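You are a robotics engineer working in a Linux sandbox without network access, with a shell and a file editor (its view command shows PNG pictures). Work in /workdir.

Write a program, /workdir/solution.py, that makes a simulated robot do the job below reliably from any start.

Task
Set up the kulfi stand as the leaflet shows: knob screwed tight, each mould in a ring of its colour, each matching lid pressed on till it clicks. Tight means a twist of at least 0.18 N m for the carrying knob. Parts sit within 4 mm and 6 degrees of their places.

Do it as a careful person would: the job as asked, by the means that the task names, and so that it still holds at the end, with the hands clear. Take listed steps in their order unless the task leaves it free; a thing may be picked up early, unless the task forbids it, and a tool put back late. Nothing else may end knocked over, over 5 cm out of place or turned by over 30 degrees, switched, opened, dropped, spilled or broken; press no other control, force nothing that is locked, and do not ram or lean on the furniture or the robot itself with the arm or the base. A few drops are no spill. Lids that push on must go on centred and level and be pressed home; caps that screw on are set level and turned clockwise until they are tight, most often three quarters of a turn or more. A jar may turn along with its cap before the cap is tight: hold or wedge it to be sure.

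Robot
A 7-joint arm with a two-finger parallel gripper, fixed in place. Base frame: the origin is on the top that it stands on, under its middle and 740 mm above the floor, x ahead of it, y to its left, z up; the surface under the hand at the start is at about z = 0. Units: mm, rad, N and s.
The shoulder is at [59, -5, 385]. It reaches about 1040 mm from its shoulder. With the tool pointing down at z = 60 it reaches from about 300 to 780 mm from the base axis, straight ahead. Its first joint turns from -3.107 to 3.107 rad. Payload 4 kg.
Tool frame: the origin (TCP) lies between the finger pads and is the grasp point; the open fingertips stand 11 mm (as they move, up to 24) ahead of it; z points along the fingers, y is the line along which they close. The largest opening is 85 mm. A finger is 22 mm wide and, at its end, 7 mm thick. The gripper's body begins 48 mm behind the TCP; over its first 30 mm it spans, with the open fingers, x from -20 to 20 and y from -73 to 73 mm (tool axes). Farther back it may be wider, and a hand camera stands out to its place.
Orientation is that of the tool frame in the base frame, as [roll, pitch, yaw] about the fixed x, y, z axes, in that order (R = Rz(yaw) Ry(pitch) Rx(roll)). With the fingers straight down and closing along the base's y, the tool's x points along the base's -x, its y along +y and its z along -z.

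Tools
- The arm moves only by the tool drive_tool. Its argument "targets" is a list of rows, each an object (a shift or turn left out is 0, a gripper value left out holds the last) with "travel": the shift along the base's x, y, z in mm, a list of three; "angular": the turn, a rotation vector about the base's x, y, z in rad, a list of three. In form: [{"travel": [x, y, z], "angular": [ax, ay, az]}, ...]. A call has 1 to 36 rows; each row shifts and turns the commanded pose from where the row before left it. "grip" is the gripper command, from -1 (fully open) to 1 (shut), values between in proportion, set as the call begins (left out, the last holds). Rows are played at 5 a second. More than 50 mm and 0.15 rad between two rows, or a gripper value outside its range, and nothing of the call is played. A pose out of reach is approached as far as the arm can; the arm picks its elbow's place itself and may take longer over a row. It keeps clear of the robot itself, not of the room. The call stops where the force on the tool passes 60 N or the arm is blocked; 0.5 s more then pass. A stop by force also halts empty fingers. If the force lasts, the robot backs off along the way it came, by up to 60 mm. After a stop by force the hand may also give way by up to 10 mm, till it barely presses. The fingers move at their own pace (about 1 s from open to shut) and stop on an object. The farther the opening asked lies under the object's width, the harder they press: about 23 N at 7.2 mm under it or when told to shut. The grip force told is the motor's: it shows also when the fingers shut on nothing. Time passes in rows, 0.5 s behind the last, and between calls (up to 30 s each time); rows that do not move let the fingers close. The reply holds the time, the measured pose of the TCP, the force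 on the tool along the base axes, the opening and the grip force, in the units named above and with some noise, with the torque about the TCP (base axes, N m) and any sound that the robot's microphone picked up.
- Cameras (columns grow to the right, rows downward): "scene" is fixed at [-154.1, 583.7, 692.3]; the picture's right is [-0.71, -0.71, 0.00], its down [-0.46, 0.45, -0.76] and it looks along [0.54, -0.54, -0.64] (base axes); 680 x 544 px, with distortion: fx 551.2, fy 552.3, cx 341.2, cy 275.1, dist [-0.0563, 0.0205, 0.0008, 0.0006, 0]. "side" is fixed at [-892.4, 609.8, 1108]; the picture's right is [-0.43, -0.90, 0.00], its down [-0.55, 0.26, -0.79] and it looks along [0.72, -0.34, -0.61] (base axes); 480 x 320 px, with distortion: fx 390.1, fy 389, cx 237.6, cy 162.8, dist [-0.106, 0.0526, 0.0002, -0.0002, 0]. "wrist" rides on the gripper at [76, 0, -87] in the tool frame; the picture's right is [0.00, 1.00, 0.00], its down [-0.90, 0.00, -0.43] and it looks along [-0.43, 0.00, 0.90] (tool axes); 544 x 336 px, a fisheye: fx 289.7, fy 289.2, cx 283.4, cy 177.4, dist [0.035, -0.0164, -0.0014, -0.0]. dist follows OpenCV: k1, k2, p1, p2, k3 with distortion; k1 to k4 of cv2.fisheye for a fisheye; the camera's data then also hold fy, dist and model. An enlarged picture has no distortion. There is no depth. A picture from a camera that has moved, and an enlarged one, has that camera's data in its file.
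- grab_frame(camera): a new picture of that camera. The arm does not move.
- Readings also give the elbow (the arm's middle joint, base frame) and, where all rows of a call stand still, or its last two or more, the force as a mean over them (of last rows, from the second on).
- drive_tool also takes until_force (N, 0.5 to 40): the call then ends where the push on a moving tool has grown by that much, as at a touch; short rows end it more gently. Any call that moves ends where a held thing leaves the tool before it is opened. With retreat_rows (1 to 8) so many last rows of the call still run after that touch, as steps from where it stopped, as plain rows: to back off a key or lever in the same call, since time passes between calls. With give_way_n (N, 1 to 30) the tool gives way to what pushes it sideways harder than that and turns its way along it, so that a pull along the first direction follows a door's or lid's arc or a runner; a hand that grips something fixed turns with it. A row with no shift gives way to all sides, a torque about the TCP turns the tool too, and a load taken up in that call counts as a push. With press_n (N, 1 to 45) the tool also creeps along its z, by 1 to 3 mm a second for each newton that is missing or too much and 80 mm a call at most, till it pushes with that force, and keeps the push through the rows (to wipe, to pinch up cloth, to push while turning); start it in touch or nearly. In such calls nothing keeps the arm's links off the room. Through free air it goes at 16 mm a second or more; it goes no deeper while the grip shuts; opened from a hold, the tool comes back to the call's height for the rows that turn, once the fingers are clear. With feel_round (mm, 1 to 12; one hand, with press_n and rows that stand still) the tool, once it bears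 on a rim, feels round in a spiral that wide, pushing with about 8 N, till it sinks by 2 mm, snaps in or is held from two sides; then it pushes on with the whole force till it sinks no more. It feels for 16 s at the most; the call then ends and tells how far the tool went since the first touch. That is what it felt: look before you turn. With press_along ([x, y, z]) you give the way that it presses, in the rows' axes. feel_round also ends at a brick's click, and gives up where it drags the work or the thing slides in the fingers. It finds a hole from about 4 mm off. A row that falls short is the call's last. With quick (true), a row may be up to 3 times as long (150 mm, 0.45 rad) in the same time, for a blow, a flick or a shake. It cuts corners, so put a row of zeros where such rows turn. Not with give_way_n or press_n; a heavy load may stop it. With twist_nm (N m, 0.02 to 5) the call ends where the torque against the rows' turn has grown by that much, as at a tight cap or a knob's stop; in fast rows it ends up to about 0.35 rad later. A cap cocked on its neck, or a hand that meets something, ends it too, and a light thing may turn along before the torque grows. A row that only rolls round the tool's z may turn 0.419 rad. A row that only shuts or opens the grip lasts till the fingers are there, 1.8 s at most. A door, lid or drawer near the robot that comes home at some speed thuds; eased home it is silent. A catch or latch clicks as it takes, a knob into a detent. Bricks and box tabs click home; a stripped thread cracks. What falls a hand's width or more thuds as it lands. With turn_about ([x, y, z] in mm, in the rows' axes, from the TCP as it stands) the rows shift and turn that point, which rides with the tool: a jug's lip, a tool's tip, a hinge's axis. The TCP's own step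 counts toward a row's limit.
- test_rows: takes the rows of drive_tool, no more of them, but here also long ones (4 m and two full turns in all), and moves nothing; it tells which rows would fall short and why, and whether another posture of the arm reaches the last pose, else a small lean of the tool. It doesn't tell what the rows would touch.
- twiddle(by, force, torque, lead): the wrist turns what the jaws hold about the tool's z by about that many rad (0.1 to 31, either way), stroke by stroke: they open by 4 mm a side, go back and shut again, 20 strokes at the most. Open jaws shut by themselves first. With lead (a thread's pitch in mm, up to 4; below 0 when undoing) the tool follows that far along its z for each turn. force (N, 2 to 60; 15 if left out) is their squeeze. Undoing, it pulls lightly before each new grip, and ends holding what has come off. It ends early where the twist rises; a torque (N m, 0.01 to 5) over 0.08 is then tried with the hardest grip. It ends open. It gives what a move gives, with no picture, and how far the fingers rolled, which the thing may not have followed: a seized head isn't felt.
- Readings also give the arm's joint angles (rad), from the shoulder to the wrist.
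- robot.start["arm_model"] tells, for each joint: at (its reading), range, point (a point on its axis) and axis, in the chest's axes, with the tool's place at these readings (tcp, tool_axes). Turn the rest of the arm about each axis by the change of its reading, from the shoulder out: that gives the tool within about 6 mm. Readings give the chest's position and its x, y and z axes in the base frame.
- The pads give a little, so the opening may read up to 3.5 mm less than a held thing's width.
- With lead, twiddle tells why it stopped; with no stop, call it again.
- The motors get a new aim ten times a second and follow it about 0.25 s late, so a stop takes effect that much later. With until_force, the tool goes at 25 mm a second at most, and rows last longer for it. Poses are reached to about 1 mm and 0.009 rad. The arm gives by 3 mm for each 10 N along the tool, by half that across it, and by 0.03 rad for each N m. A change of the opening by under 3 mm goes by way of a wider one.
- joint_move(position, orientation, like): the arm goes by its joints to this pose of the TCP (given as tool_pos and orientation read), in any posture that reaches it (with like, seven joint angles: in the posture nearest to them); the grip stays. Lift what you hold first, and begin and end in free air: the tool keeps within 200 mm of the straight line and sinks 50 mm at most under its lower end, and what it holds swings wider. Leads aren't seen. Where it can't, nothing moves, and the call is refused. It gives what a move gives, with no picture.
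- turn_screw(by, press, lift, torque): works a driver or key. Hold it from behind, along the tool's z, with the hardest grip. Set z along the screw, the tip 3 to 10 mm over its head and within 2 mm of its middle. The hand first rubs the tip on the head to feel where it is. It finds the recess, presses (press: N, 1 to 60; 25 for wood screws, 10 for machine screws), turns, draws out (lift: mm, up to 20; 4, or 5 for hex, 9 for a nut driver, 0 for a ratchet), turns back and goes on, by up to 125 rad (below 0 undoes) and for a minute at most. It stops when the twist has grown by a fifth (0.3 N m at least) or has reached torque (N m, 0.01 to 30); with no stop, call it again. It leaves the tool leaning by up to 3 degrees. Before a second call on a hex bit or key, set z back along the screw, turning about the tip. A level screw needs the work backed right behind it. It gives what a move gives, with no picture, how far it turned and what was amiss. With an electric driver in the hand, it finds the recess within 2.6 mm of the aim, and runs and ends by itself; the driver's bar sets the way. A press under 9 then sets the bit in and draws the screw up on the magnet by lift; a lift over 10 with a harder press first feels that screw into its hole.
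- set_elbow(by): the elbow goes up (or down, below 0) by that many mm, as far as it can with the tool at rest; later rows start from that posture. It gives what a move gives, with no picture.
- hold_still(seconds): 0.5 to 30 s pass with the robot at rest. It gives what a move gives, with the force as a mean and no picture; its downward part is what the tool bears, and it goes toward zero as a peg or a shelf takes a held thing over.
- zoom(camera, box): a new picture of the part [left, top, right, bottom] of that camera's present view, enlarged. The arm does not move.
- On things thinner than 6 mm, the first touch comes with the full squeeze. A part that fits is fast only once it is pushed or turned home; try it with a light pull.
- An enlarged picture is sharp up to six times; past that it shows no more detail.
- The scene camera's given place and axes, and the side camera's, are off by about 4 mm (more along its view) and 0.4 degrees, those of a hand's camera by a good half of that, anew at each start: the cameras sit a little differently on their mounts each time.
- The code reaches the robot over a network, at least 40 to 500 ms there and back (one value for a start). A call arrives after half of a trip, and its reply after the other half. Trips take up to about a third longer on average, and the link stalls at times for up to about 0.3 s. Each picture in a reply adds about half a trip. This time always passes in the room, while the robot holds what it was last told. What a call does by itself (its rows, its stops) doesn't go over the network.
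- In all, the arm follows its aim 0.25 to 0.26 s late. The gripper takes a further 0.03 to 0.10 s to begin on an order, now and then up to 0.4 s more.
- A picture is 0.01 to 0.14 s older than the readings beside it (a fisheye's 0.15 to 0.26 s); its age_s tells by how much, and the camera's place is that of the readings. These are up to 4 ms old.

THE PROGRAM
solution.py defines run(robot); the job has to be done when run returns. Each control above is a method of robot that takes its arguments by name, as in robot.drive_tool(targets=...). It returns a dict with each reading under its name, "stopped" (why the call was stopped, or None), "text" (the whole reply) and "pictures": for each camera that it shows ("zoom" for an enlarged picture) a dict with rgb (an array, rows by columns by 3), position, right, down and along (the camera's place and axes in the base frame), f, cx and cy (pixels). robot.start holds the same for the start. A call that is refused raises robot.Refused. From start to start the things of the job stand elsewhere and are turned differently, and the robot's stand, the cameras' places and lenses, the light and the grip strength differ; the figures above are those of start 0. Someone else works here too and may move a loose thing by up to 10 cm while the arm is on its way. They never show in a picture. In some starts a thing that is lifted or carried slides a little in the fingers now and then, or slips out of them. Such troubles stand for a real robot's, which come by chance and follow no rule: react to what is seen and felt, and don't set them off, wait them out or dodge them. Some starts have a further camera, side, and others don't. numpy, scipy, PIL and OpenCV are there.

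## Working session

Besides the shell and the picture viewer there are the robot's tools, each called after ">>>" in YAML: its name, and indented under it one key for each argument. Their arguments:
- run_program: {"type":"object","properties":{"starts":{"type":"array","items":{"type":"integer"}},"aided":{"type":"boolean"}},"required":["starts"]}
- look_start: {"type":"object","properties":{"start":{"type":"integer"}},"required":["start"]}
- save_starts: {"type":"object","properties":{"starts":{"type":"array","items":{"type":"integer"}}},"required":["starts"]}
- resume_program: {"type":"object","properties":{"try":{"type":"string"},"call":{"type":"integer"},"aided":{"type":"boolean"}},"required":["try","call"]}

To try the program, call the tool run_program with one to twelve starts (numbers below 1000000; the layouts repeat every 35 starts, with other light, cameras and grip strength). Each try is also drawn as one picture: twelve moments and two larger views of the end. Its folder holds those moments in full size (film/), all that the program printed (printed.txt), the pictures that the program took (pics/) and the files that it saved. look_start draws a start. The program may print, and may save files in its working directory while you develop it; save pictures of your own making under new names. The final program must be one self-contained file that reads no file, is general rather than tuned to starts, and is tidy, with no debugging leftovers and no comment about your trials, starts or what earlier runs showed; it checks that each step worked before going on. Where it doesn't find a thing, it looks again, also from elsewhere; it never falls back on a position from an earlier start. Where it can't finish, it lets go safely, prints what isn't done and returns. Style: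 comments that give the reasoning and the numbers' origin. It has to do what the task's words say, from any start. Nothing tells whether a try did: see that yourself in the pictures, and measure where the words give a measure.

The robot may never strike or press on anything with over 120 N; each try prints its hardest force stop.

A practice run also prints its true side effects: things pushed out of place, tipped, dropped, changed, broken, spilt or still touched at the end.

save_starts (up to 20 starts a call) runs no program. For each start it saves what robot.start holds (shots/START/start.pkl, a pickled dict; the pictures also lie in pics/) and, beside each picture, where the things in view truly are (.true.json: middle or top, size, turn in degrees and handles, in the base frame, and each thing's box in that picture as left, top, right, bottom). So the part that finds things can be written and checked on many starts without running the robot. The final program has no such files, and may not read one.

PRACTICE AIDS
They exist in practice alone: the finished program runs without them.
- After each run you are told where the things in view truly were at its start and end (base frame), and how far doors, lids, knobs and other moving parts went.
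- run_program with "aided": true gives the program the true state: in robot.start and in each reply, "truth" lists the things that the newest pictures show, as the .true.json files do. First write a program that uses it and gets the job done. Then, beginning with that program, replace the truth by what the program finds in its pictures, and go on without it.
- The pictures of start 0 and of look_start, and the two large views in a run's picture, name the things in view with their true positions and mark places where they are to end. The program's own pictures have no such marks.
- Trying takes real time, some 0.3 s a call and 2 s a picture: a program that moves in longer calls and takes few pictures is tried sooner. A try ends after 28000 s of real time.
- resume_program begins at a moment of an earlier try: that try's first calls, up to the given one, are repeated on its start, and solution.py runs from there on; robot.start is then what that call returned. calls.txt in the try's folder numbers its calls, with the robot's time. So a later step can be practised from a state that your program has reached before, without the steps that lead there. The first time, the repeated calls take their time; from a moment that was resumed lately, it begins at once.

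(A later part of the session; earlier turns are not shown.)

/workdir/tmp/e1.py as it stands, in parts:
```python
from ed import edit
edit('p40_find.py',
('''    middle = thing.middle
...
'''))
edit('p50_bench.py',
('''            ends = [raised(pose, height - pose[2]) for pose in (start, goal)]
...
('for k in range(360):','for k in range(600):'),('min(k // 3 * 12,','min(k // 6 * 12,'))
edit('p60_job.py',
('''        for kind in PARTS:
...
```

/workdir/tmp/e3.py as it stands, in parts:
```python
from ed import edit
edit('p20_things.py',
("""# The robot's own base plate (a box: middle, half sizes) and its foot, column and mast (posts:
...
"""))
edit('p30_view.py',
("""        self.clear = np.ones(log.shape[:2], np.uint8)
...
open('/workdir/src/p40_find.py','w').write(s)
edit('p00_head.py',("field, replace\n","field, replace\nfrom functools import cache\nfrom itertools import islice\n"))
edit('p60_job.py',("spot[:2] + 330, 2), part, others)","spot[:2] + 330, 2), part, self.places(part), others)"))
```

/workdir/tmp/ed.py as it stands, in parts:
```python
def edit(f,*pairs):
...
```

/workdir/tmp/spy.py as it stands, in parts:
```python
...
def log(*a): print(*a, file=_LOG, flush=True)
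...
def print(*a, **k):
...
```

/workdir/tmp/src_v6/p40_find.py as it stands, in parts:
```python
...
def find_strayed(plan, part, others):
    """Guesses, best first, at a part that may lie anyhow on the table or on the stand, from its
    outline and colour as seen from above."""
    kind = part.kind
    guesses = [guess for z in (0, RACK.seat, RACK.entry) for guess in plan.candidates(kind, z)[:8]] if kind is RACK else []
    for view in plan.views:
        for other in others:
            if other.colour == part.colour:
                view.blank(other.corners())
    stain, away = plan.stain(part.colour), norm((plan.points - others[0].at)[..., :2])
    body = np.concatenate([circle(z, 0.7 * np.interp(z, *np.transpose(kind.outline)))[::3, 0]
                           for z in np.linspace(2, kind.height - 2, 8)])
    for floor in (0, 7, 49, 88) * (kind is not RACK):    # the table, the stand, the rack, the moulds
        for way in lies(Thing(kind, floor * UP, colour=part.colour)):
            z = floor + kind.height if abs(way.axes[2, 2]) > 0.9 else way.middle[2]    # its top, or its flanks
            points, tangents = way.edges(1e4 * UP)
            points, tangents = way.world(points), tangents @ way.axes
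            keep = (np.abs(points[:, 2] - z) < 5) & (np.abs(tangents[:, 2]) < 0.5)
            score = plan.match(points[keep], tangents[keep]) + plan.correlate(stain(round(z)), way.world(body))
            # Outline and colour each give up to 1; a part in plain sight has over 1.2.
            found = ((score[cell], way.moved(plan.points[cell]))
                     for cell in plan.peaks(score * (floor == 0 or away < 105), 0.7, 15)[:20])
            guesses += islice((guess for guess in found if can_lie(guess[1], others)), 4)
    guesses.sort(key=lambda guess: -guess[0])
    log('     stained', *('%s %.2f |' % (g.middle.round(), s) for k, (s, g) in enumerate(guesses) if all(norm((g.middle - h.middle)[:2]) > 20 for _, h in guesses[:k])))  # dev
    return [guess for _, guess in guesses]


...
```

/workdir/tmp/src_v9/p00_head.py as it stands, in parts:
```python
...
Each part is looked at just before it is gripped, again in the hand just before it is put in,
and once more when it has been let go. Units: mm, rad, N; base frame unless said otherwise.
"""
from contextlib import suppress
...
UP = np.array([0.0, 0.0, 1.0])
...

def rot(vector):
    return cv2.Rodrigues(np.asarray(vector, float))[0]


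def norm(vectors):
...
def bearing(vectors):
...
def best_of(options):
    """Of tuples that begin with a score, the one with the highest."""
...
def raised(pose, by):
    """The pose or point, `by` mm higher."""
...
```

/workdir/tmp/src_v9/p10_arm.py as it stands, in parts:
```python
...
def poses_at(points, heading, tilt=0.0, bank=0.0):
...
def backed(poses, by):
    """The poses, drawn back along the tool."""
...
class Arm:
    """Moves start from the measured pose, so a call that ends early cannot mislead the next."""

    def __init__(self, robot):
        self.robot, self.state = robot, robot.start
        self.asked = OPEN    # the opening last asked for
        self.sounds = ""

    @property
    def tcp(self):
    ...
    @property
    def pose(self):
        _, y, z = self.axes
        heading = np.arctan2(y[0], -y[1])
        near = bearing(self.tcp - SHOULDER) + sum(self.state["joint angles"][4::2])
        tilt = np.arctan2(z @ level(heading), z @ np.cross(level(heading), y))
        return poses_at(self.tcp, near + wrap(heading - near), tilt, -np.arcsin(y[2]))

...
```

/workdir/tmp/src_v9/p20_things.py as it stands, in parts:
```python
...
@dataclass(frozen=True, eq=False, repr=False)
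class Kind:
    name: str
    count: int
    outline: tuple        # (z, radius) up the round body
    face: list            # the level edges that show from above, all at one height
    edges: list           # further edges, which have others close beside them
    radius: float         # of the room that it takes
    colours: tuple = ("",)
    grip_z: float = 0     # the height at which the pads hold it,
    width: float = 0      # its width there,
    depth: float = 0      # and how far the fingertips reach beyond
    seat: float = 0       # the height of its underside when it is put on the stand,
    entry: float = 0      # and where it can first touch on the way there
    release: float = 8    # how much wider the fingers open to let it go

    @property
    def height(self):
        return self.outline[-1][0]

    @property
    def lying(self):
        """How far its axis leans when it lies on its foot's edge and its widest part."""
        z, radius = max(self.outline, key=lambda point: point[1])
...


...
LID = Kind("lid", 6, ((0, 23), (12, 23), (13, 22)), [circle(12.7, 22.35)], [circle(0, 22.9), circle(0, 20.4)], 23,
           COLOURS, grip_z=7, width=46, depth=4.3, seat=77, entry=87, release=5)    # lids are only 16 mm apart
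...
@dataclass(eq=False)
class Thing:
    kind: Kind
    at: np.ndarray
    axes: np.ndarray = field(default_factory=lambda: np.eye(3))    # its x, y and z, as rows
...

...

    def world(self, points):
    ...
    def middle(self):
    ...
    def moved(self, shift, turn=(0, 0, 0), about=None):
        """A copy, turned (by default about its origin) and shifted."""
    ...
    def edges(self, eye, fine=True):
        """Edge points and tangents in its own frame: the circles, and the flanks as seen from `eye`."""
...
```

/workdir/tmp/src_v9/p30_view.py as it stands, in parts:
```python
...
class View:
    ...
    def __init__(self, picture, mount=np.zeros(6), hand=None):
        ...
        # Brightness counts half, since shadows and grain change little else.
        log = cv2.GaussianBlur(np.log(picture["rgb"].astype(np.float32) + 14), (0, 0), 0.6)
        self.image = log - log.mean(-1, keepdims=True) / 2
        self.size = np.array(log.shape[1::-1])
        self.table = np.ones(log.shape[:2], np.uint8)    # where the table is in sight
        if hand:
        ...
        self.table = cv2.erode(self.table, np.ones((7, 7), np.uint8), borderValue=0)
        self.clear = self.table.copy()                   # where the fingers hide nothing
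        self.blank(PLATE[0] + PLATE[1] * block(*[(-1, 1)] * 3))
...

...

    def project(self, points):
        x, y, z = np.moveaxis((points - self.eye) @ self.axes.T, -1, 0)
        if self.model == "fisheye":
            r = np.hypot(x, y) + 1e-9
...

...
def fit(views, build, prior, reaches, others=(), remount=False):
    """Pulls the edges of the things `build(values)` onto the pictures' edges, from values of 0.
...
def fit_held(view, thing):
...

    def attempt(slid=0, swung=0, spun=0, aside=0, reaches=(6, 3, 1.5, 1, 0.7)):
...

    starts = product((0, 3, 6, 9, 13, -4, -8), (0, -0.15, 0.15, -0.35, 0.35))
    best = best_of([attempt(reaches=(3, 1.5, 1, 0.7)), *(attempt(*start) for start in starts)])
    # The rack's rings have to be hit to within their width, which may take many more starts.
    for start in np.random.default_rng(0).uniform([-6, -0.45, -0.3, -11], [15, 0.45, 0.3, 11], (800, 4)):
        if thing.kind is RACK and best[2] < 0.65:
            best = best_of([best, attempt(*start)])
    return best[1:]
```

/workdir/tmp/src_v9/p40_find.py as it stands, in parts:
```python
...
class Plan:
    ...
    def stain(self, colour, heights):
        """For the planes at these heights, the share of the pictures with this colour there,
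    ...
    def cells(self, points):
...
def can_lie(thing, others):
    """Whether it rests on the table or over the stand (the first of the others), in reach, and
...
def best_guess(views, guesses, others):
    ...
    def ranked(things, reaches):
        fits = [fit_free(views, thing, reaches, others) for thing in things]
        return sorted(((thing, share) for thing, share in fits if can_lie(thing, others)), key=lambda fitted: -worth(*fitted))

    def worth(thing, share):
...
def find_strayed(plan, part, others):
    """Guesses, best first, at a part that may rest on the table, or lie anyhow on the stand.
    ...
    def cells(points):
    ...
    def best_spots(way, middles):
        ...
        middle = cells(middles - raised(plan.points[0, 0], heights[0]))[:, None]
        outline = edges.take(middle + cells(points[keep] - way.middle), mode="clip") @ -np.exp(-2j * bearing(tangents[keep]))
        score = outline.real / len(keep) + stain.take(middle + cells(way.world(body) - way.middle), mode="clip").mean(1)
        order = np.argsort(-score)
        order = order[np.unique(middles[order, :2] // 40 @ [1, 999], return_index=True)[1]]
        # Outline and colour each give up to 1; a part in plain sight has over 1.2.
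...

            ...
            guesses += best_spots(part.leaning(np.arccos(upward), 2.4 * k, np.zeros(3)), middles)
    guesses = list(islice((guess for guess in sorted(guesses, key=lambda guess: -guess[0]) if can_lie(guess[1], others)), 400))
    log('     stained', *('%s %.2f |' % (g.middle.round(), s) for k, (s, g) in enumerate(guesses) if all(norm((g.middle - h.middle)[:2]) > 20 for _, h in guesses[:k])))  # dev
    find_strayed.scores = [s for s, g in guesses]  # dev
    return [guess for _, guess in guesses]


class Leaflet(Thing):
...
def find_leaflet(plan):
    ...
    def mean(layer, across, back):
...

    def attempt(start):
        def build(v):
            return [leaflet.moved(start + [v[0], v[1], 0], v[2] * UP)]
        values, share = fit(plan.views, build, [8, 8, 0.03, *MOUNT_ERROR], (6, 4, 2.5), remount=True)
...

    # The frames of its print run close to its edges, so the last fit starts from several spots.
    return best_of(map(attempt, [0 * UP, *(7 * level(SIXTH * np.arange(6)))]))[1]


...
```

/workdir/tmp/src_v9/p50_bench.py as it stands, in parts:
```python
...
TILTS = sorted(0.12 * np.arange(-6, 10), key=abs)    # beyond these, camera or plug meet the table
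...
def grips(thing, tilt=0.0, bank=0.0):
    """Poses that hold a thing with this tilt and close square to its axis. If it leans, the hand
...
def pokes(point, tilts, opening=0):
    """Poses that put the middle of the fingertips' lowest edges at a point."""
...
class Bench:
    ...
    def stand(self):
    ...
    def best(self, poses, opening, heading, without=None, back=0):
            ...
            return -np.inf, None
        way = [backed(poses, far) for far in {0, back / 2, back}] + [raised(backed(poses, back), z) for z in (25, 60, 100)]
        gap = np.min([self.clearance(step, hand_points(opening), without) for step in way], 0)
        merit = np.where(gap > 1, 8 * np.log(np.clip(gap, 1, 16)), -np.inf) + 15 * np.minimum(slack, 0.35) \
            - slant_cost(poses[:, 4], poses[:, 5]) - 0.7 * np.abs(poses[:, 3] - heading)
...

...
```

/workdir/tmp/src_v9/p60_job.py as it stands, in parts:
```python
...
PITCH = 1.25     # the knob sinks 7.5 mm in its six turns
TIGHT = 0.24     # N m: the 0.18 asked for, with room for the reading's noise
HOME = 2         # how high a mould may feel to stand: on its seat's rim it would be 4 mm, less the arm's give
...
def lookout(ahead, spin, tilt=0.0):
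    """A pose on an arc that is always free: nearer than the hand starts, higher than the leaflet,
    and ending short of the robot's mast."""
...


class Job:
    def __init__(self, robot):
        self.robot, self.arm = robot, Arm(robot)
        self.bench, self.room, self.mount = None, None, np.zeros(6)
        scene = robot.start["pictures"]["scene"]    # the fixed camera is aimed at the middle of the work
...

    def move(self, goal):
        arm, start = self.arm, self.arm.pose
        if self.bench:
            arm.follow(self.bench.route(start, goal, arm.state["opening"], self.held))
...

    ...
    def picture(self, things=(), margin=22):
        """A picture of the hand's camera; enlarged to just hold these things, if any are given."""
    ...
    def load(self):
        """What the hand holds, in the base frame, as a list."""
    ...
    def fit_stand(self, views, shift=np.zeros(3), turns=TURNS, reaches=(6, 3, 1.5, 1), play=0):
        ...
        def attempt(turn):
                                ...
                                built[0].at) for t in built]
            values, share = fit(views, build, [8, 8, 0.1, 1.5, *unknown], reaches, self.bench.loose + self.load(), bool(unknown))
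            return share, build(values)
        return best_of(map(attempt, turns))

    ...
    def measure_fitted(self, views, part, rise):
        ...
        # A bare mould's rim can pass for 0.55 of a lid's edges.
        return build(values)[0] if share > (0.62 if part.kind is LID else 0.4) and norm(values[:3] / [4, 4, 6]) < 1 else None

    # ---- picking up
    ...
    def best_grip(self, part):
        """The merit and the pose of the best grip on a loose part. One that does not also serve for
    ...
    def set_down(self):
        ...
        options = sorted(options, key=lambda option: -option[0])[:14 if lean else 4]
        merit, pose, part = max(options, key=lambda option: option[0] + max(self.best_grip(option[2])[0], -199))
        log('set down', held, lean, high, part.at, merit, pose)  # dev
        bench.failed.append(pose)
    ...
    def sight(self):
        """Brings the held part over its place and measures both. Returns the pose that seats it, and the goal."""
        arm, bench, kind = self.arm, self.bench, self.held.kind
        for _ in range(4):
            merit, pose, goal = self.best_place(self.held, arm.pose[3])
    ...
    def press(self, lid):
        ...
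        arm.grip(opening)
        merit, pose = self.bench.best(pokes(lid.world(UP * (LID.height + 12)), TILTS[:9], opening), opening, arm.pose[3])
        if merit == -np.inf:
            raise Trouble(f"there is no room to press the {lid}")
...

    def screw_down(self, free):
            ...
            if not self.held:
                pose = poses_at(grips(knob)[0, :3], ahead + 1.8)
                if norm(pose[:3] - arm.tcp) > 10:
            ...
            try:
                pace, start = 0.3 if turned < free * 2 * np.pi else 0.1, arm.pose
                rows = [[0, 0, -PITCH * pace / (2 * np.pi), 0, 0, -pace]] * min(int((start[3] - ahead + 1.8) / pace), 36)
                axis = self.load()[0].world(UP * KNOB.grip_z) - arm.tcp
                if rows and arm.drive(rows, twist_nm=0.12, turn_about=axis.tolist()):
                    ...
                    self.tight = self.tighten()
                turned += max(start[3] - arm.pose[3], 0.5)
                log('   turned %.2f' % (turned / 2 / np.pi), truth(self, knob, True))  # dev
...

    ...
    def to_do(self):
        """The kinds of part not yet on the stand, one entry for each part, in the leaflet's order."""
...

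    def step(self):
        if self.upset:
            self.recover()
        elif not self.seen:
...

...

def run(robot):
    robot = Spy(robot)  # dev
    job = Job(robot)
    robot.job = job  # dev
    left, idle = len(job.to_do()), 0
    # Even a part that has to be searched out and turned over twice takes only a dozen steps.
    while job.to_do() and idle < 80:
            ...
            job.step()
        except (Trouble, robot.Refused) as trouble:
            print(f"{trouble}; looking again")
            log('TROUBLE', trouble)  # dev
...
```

```bash
cd /workdir/tmp && python3 - <<'E'
from ed import edit
edit('p00_head.py',
('''and once more when it has been let go. Units: mm, rad, N; base frame unless said otherwise.
''','''and once more when it has been let go. A part that was moved or has fallen is searched for, stood
upright and taken again. Units: mm, rad, N; base frame unless said otherwise.
'''),
('''def rot(vector):
''','''def rot(vector):
    """The matrix of a rotation vector."""
'''))
edit('p10_arm.py',
('''    def pose(self):
        _, y, z''','''    def pose(self):
        """The heading is not wrapped: the wrist's joints tell how far round it is."""
        _, y, z'''),
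('''    """Moves start from the measured pose''','''    """Moves begin at the measured pose'''))
edit('p20_things.py',
('''class Kind:
''','''class Kind:
    """A kind of part: its shape, and how it is gripped and put on the stand."""
'''),
('''class Thing:
''','''class Thing:
    """A part, or the stand, in its place."""
'''))
edit('p30_view.py',
('''    def project(self, points):
''','''    def project(self, points):
        """The pixels of these points."""
'''),
('''        log = cv2.GaussianBlur(np.log(picture["rgb"].astype(np.float32) + 14), (0, 0), 0.6)
        self.image = log - log.mean(-1, keepdims=True) / 2
        self.size = np.array(log.shape[1::-1])
        self.table = np.ones(log.shape[:2], np.uint8)    # where''','''        image = cv2.GaussianBlur(np.log(picture["rgb"].astype(np.float32) + 14), (0, 0), 0.6)
        self.image = image - image.mean(-1, keepdims=True) / 2
        self.size = np.array(image.shape[1::-1])
        self.table = np.ones(image.shape[:2], np.uint8)    # where'''),
('''        self.clear = self.table.copy()                   # where''','''        self.clear = self.table.copy()                     # where'''),
('''    starts = product((0, 3, 6, 9, 13, -4, -8), (0, -0.15, 0.15, -0.35, 0.35))
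    best = best_of([attempt(reaches=(3, 1.5, 1, 0.7)), *(attempt(*start) for start in starts)])
    # The rack's rings have to be hit to within their width, which may take many more starts.
    for start in np.random''','''    guesses = product((0, 3, 6, 9, 13, -4, -8), (0, -0.15, 0.15, -0.35, 0.35))
    best = best_of([attempt(reaches=(3, 1.5, 1, 0.7)), *(attempt(*guess) for guess in guesses)])
    # The rack's rings have to be hit to within their width, which may take many more guesses.
    for guess in np.random'''),
("best = best_of([best, attempt(*start)])","best = best_of([best, attempt(*guess)])"))
edit('p40_find.py',
('''        return sorted(((thing, share) for thing, share in fits if can_lie(thing, others)), key=lambda fitted: -worth(*fitted))
''','''        return sorted((fitted for fitted in fits if can_lie(fitted[0], others)), key=lambda fitted: -worth(*fitted))
'''),
('''        outline = edges.take(middle + cells(points[keep] - way.middle), mode="clip") @ -np.exp(-2j * bearing(tangents[keep]))
        score = outline.real / len(keep) + stain.take(middle + cells(way.world(body) - way.middle), mode="clip").mean(1)
''','''        outline = edges.take(middle + cells(points[keep] - way.middle), mode="clip")
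        colour = stain.take(middle + cells(way.world(body) - way.middle), mode="clip")
        score = (outline @ -np.exp(-2j * bearing(tangents[keep]))).real / len(keep) + colour.mean(1)
'''),
('''    guesses = list(islice((guess for guess in sorted(guesses, key=lambda guess: -guess[0]) if can_lie(guess[1], others)), 400))
    log('     stained', *('%s %.2f |' % (g.middle.round(), s) for k, (s, g) in enumerate(guesses) if all(norm((g.middle - h.middle)[:2]) > 20 for _, h in guesses[:k])))  # dev
    find_strayed.scores = [s for s, g in guesses]  # dev
    return [guess for _, guess in guesses]
''','''    guesses.sort(key=lambda guess: -guess[0])
    return list(islice((guess for _, guess in guesses if can_lie(guess, others)), 400))
'''),
('''    def attempt(start):
        def build(v):
            return [leaflet.moved(start + [v[0], v[1], 0], v[2] * UP)]''','''    def attempt(shift):
        def build(v):
            return [leaflet.moved(shift + [v[0], v[1], 0], v[2] * UP)]'''),
("so the last fit starts from several spots.","so the last fit begins at several spots."))
edit('p50_bench.py',
('''        way = [backed(poses, far) for far in {0, back / 2, back}] + [raised(backed(poses, back), z) for z in (25, 60, 100)]
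''','''        way = [backed(poses, far) for far in {0, back / 2, back}]
        way += [raised(backed(poses, back), z) for z in (25, 60, 100)]
'''))
edit('p60_job.py',
("nearer than the hand starts, higher","nearer than where the hand rests, higher"),
('''class Job:
''','''class Job:
    """What is known and done so far, and the steps that take it further."""

'''),
('''    def move(self, goal):
''','''    def move(self, goal):
        """Goes to a pose by a clear way."""
'''),
('''            values, share = fit(views, build, [8, 8, 0.1, 1.5, *unknown], reaches, self.bench.loose + self.load(), bool(unknown))
''','''            values, share = fit(views, build, [8, 8, 0.1, 1.5, *unknown], reaches,
                                self.bench.loose + self.load(), remount=bool(unknown))
'''),
('''        return build(values)[0] if share > (0.62 if part.kind is LID else 0.4) and norm(values[:3] / [4, 4, 6]) < 1 else None
''','''        there = share > (0.62 if part.kind is LID else 0.4) and norm(values[:3] / [4, 4, 6]) < 1
        return build(values)[0] if there else None
'''),
('''        merit, pose = self.bench.best(pokes(lid.world(UP * (LID.height + 12)), TILTS[:9], opening), opening, arm.pose[3])
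''','''        poses = pokes(lid.world(UP * (LID.height + 12)), TILTS[:9], opening)
        merit, pose = self.bench.best(poses, opening, arm.pose[3])
'''),
('''                rows = [[0, 0, -PITCH * pace / (2 * np.pi), 0, 0, -pace]] * min(int((start[3] - ahead + 1.8) / pace), 36)
''','''                count = min(int((heading - ahead + STROKE) / pace), 36)
                rows = [[0, 0, -PITCH * pace / (2 * np.pi), 0, 0, -pace]] * count
'''),
("pace, start = 0.3 if turned < free * 2 * np.pi else 0.1, arm.pose","pace, heading = 0.3 if turned < free * 2 * np.pi else 0.1, arm.pose[3]"),
("turned += max(start[3] - arm.pose[3], 0.5)","turned += max(heading - arm.pose[3], 0.5)"),
("poses_at(grips(knob)[0, :3], ahead + 1.8)","poses_at(grips(knob)[0, :3], ahead + STROKE)"),
('''TIGHT = 0.24 ''','''STROKE = 1.8     # the hand turns the knob from this far on one side of the arm to as far on the other
TIGHT = 0.24 '''),
('''        merit, pose, part = max(options, key=lambda option: option[0] + max(self.best_grip(option[2])[0], -199))
''','''        merit, pose, _ = max(options, key=lambda option: option[0] + max(self.best_grip(option[2])[0], -199))
'''),
("lean, high, part.at, merit, pose)  # dev","lean, high, _.at, merit, pose)  # dev"),
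('''        arm, bench, kind = self.arm, self.bench, self.held.kind
        pose, goal = self.sight()''','''        bench, kind = self.bench, self.held.kind
        pose, goal = self.sight()'''),
('''    def step(self):
''','''    def step(self):
        """Does the one thing that is due; Trouble leaves the state so that the next call takes it up."""
'''),
('''def run(robot):
''','''def run(robot):
    """Steps on until all is done or nothing gets further, then takes the hand away."""
'''),
('''        except (Trouble, robot.Refused) as trouble:
            print(f"{trouble}; looking again")''','''        except setbacks as trouble:
            print(f"{trouble}; looking again")'''),
('''    except (Trouble, robot.Refused) as trouble:
        print(f"the hand could''','''    except setbacks as trouble:
        print(f"the hand could'''),
('''    left, idle = len(job.to_do()), 0
''','''    setbacks = Trouble, robot.Refused, ValueError    # the last: a fit or a choice that had nothing to go on
    left, idle = len(job.to_do()), 0
'''))
E
cd .. && ./build.sh final && python3 tmp/unused.py; awk 'length>120{print FNR": "$0}' solution.py; python3 -c "import solution"; sed -n '/^def run/,$p' solution.py
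```

```text
1981 solution.py
unused def run
no doc: ['__init__', 'misfits', 'attempt', '__init__', 'attempt']
def run(robot):
    """Steps on until all is done or nothing gets further, then takes the hand away."""
    job = Job(robot)
    setbacks = Trouble, robot.Refused, ValueError    # the last: a fit or a choice that had nothing to go on
    left, idle = len(job.to_do()), 0
    # Even a part that has to be searched out and turned over twice takes only a dozen steps.
    while job.to_do() and idle < 80:
        try:
            job.step()
        except setbacks as trouble:
            print(f"{trouble}; looking again")
            job.upset = True
        left, idle = min(left, len(job.to_do())), 0 if len(job.to_do()) < left else idle + 1
    try:
        job.leave()
    except setbacks as trouble:
        print(f"the hand could not be taken away: {trouble}")
    undone = [kind.name for kind in job.to_do()] + ["tightening the knob"] * (not job.tight)
    print("not done: " + ", ".join(undone) if undone else "the stand is set up")
```

```bash
cd /workdir && rm -rf tmp/src_v10 && cp -r src tmp/src_v10 && cp solution.py tmp/final_v10.py && md5sum solution.py
```

```text
b3b6545f76c6413bf6bdf38454898ae9  solution.py
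```

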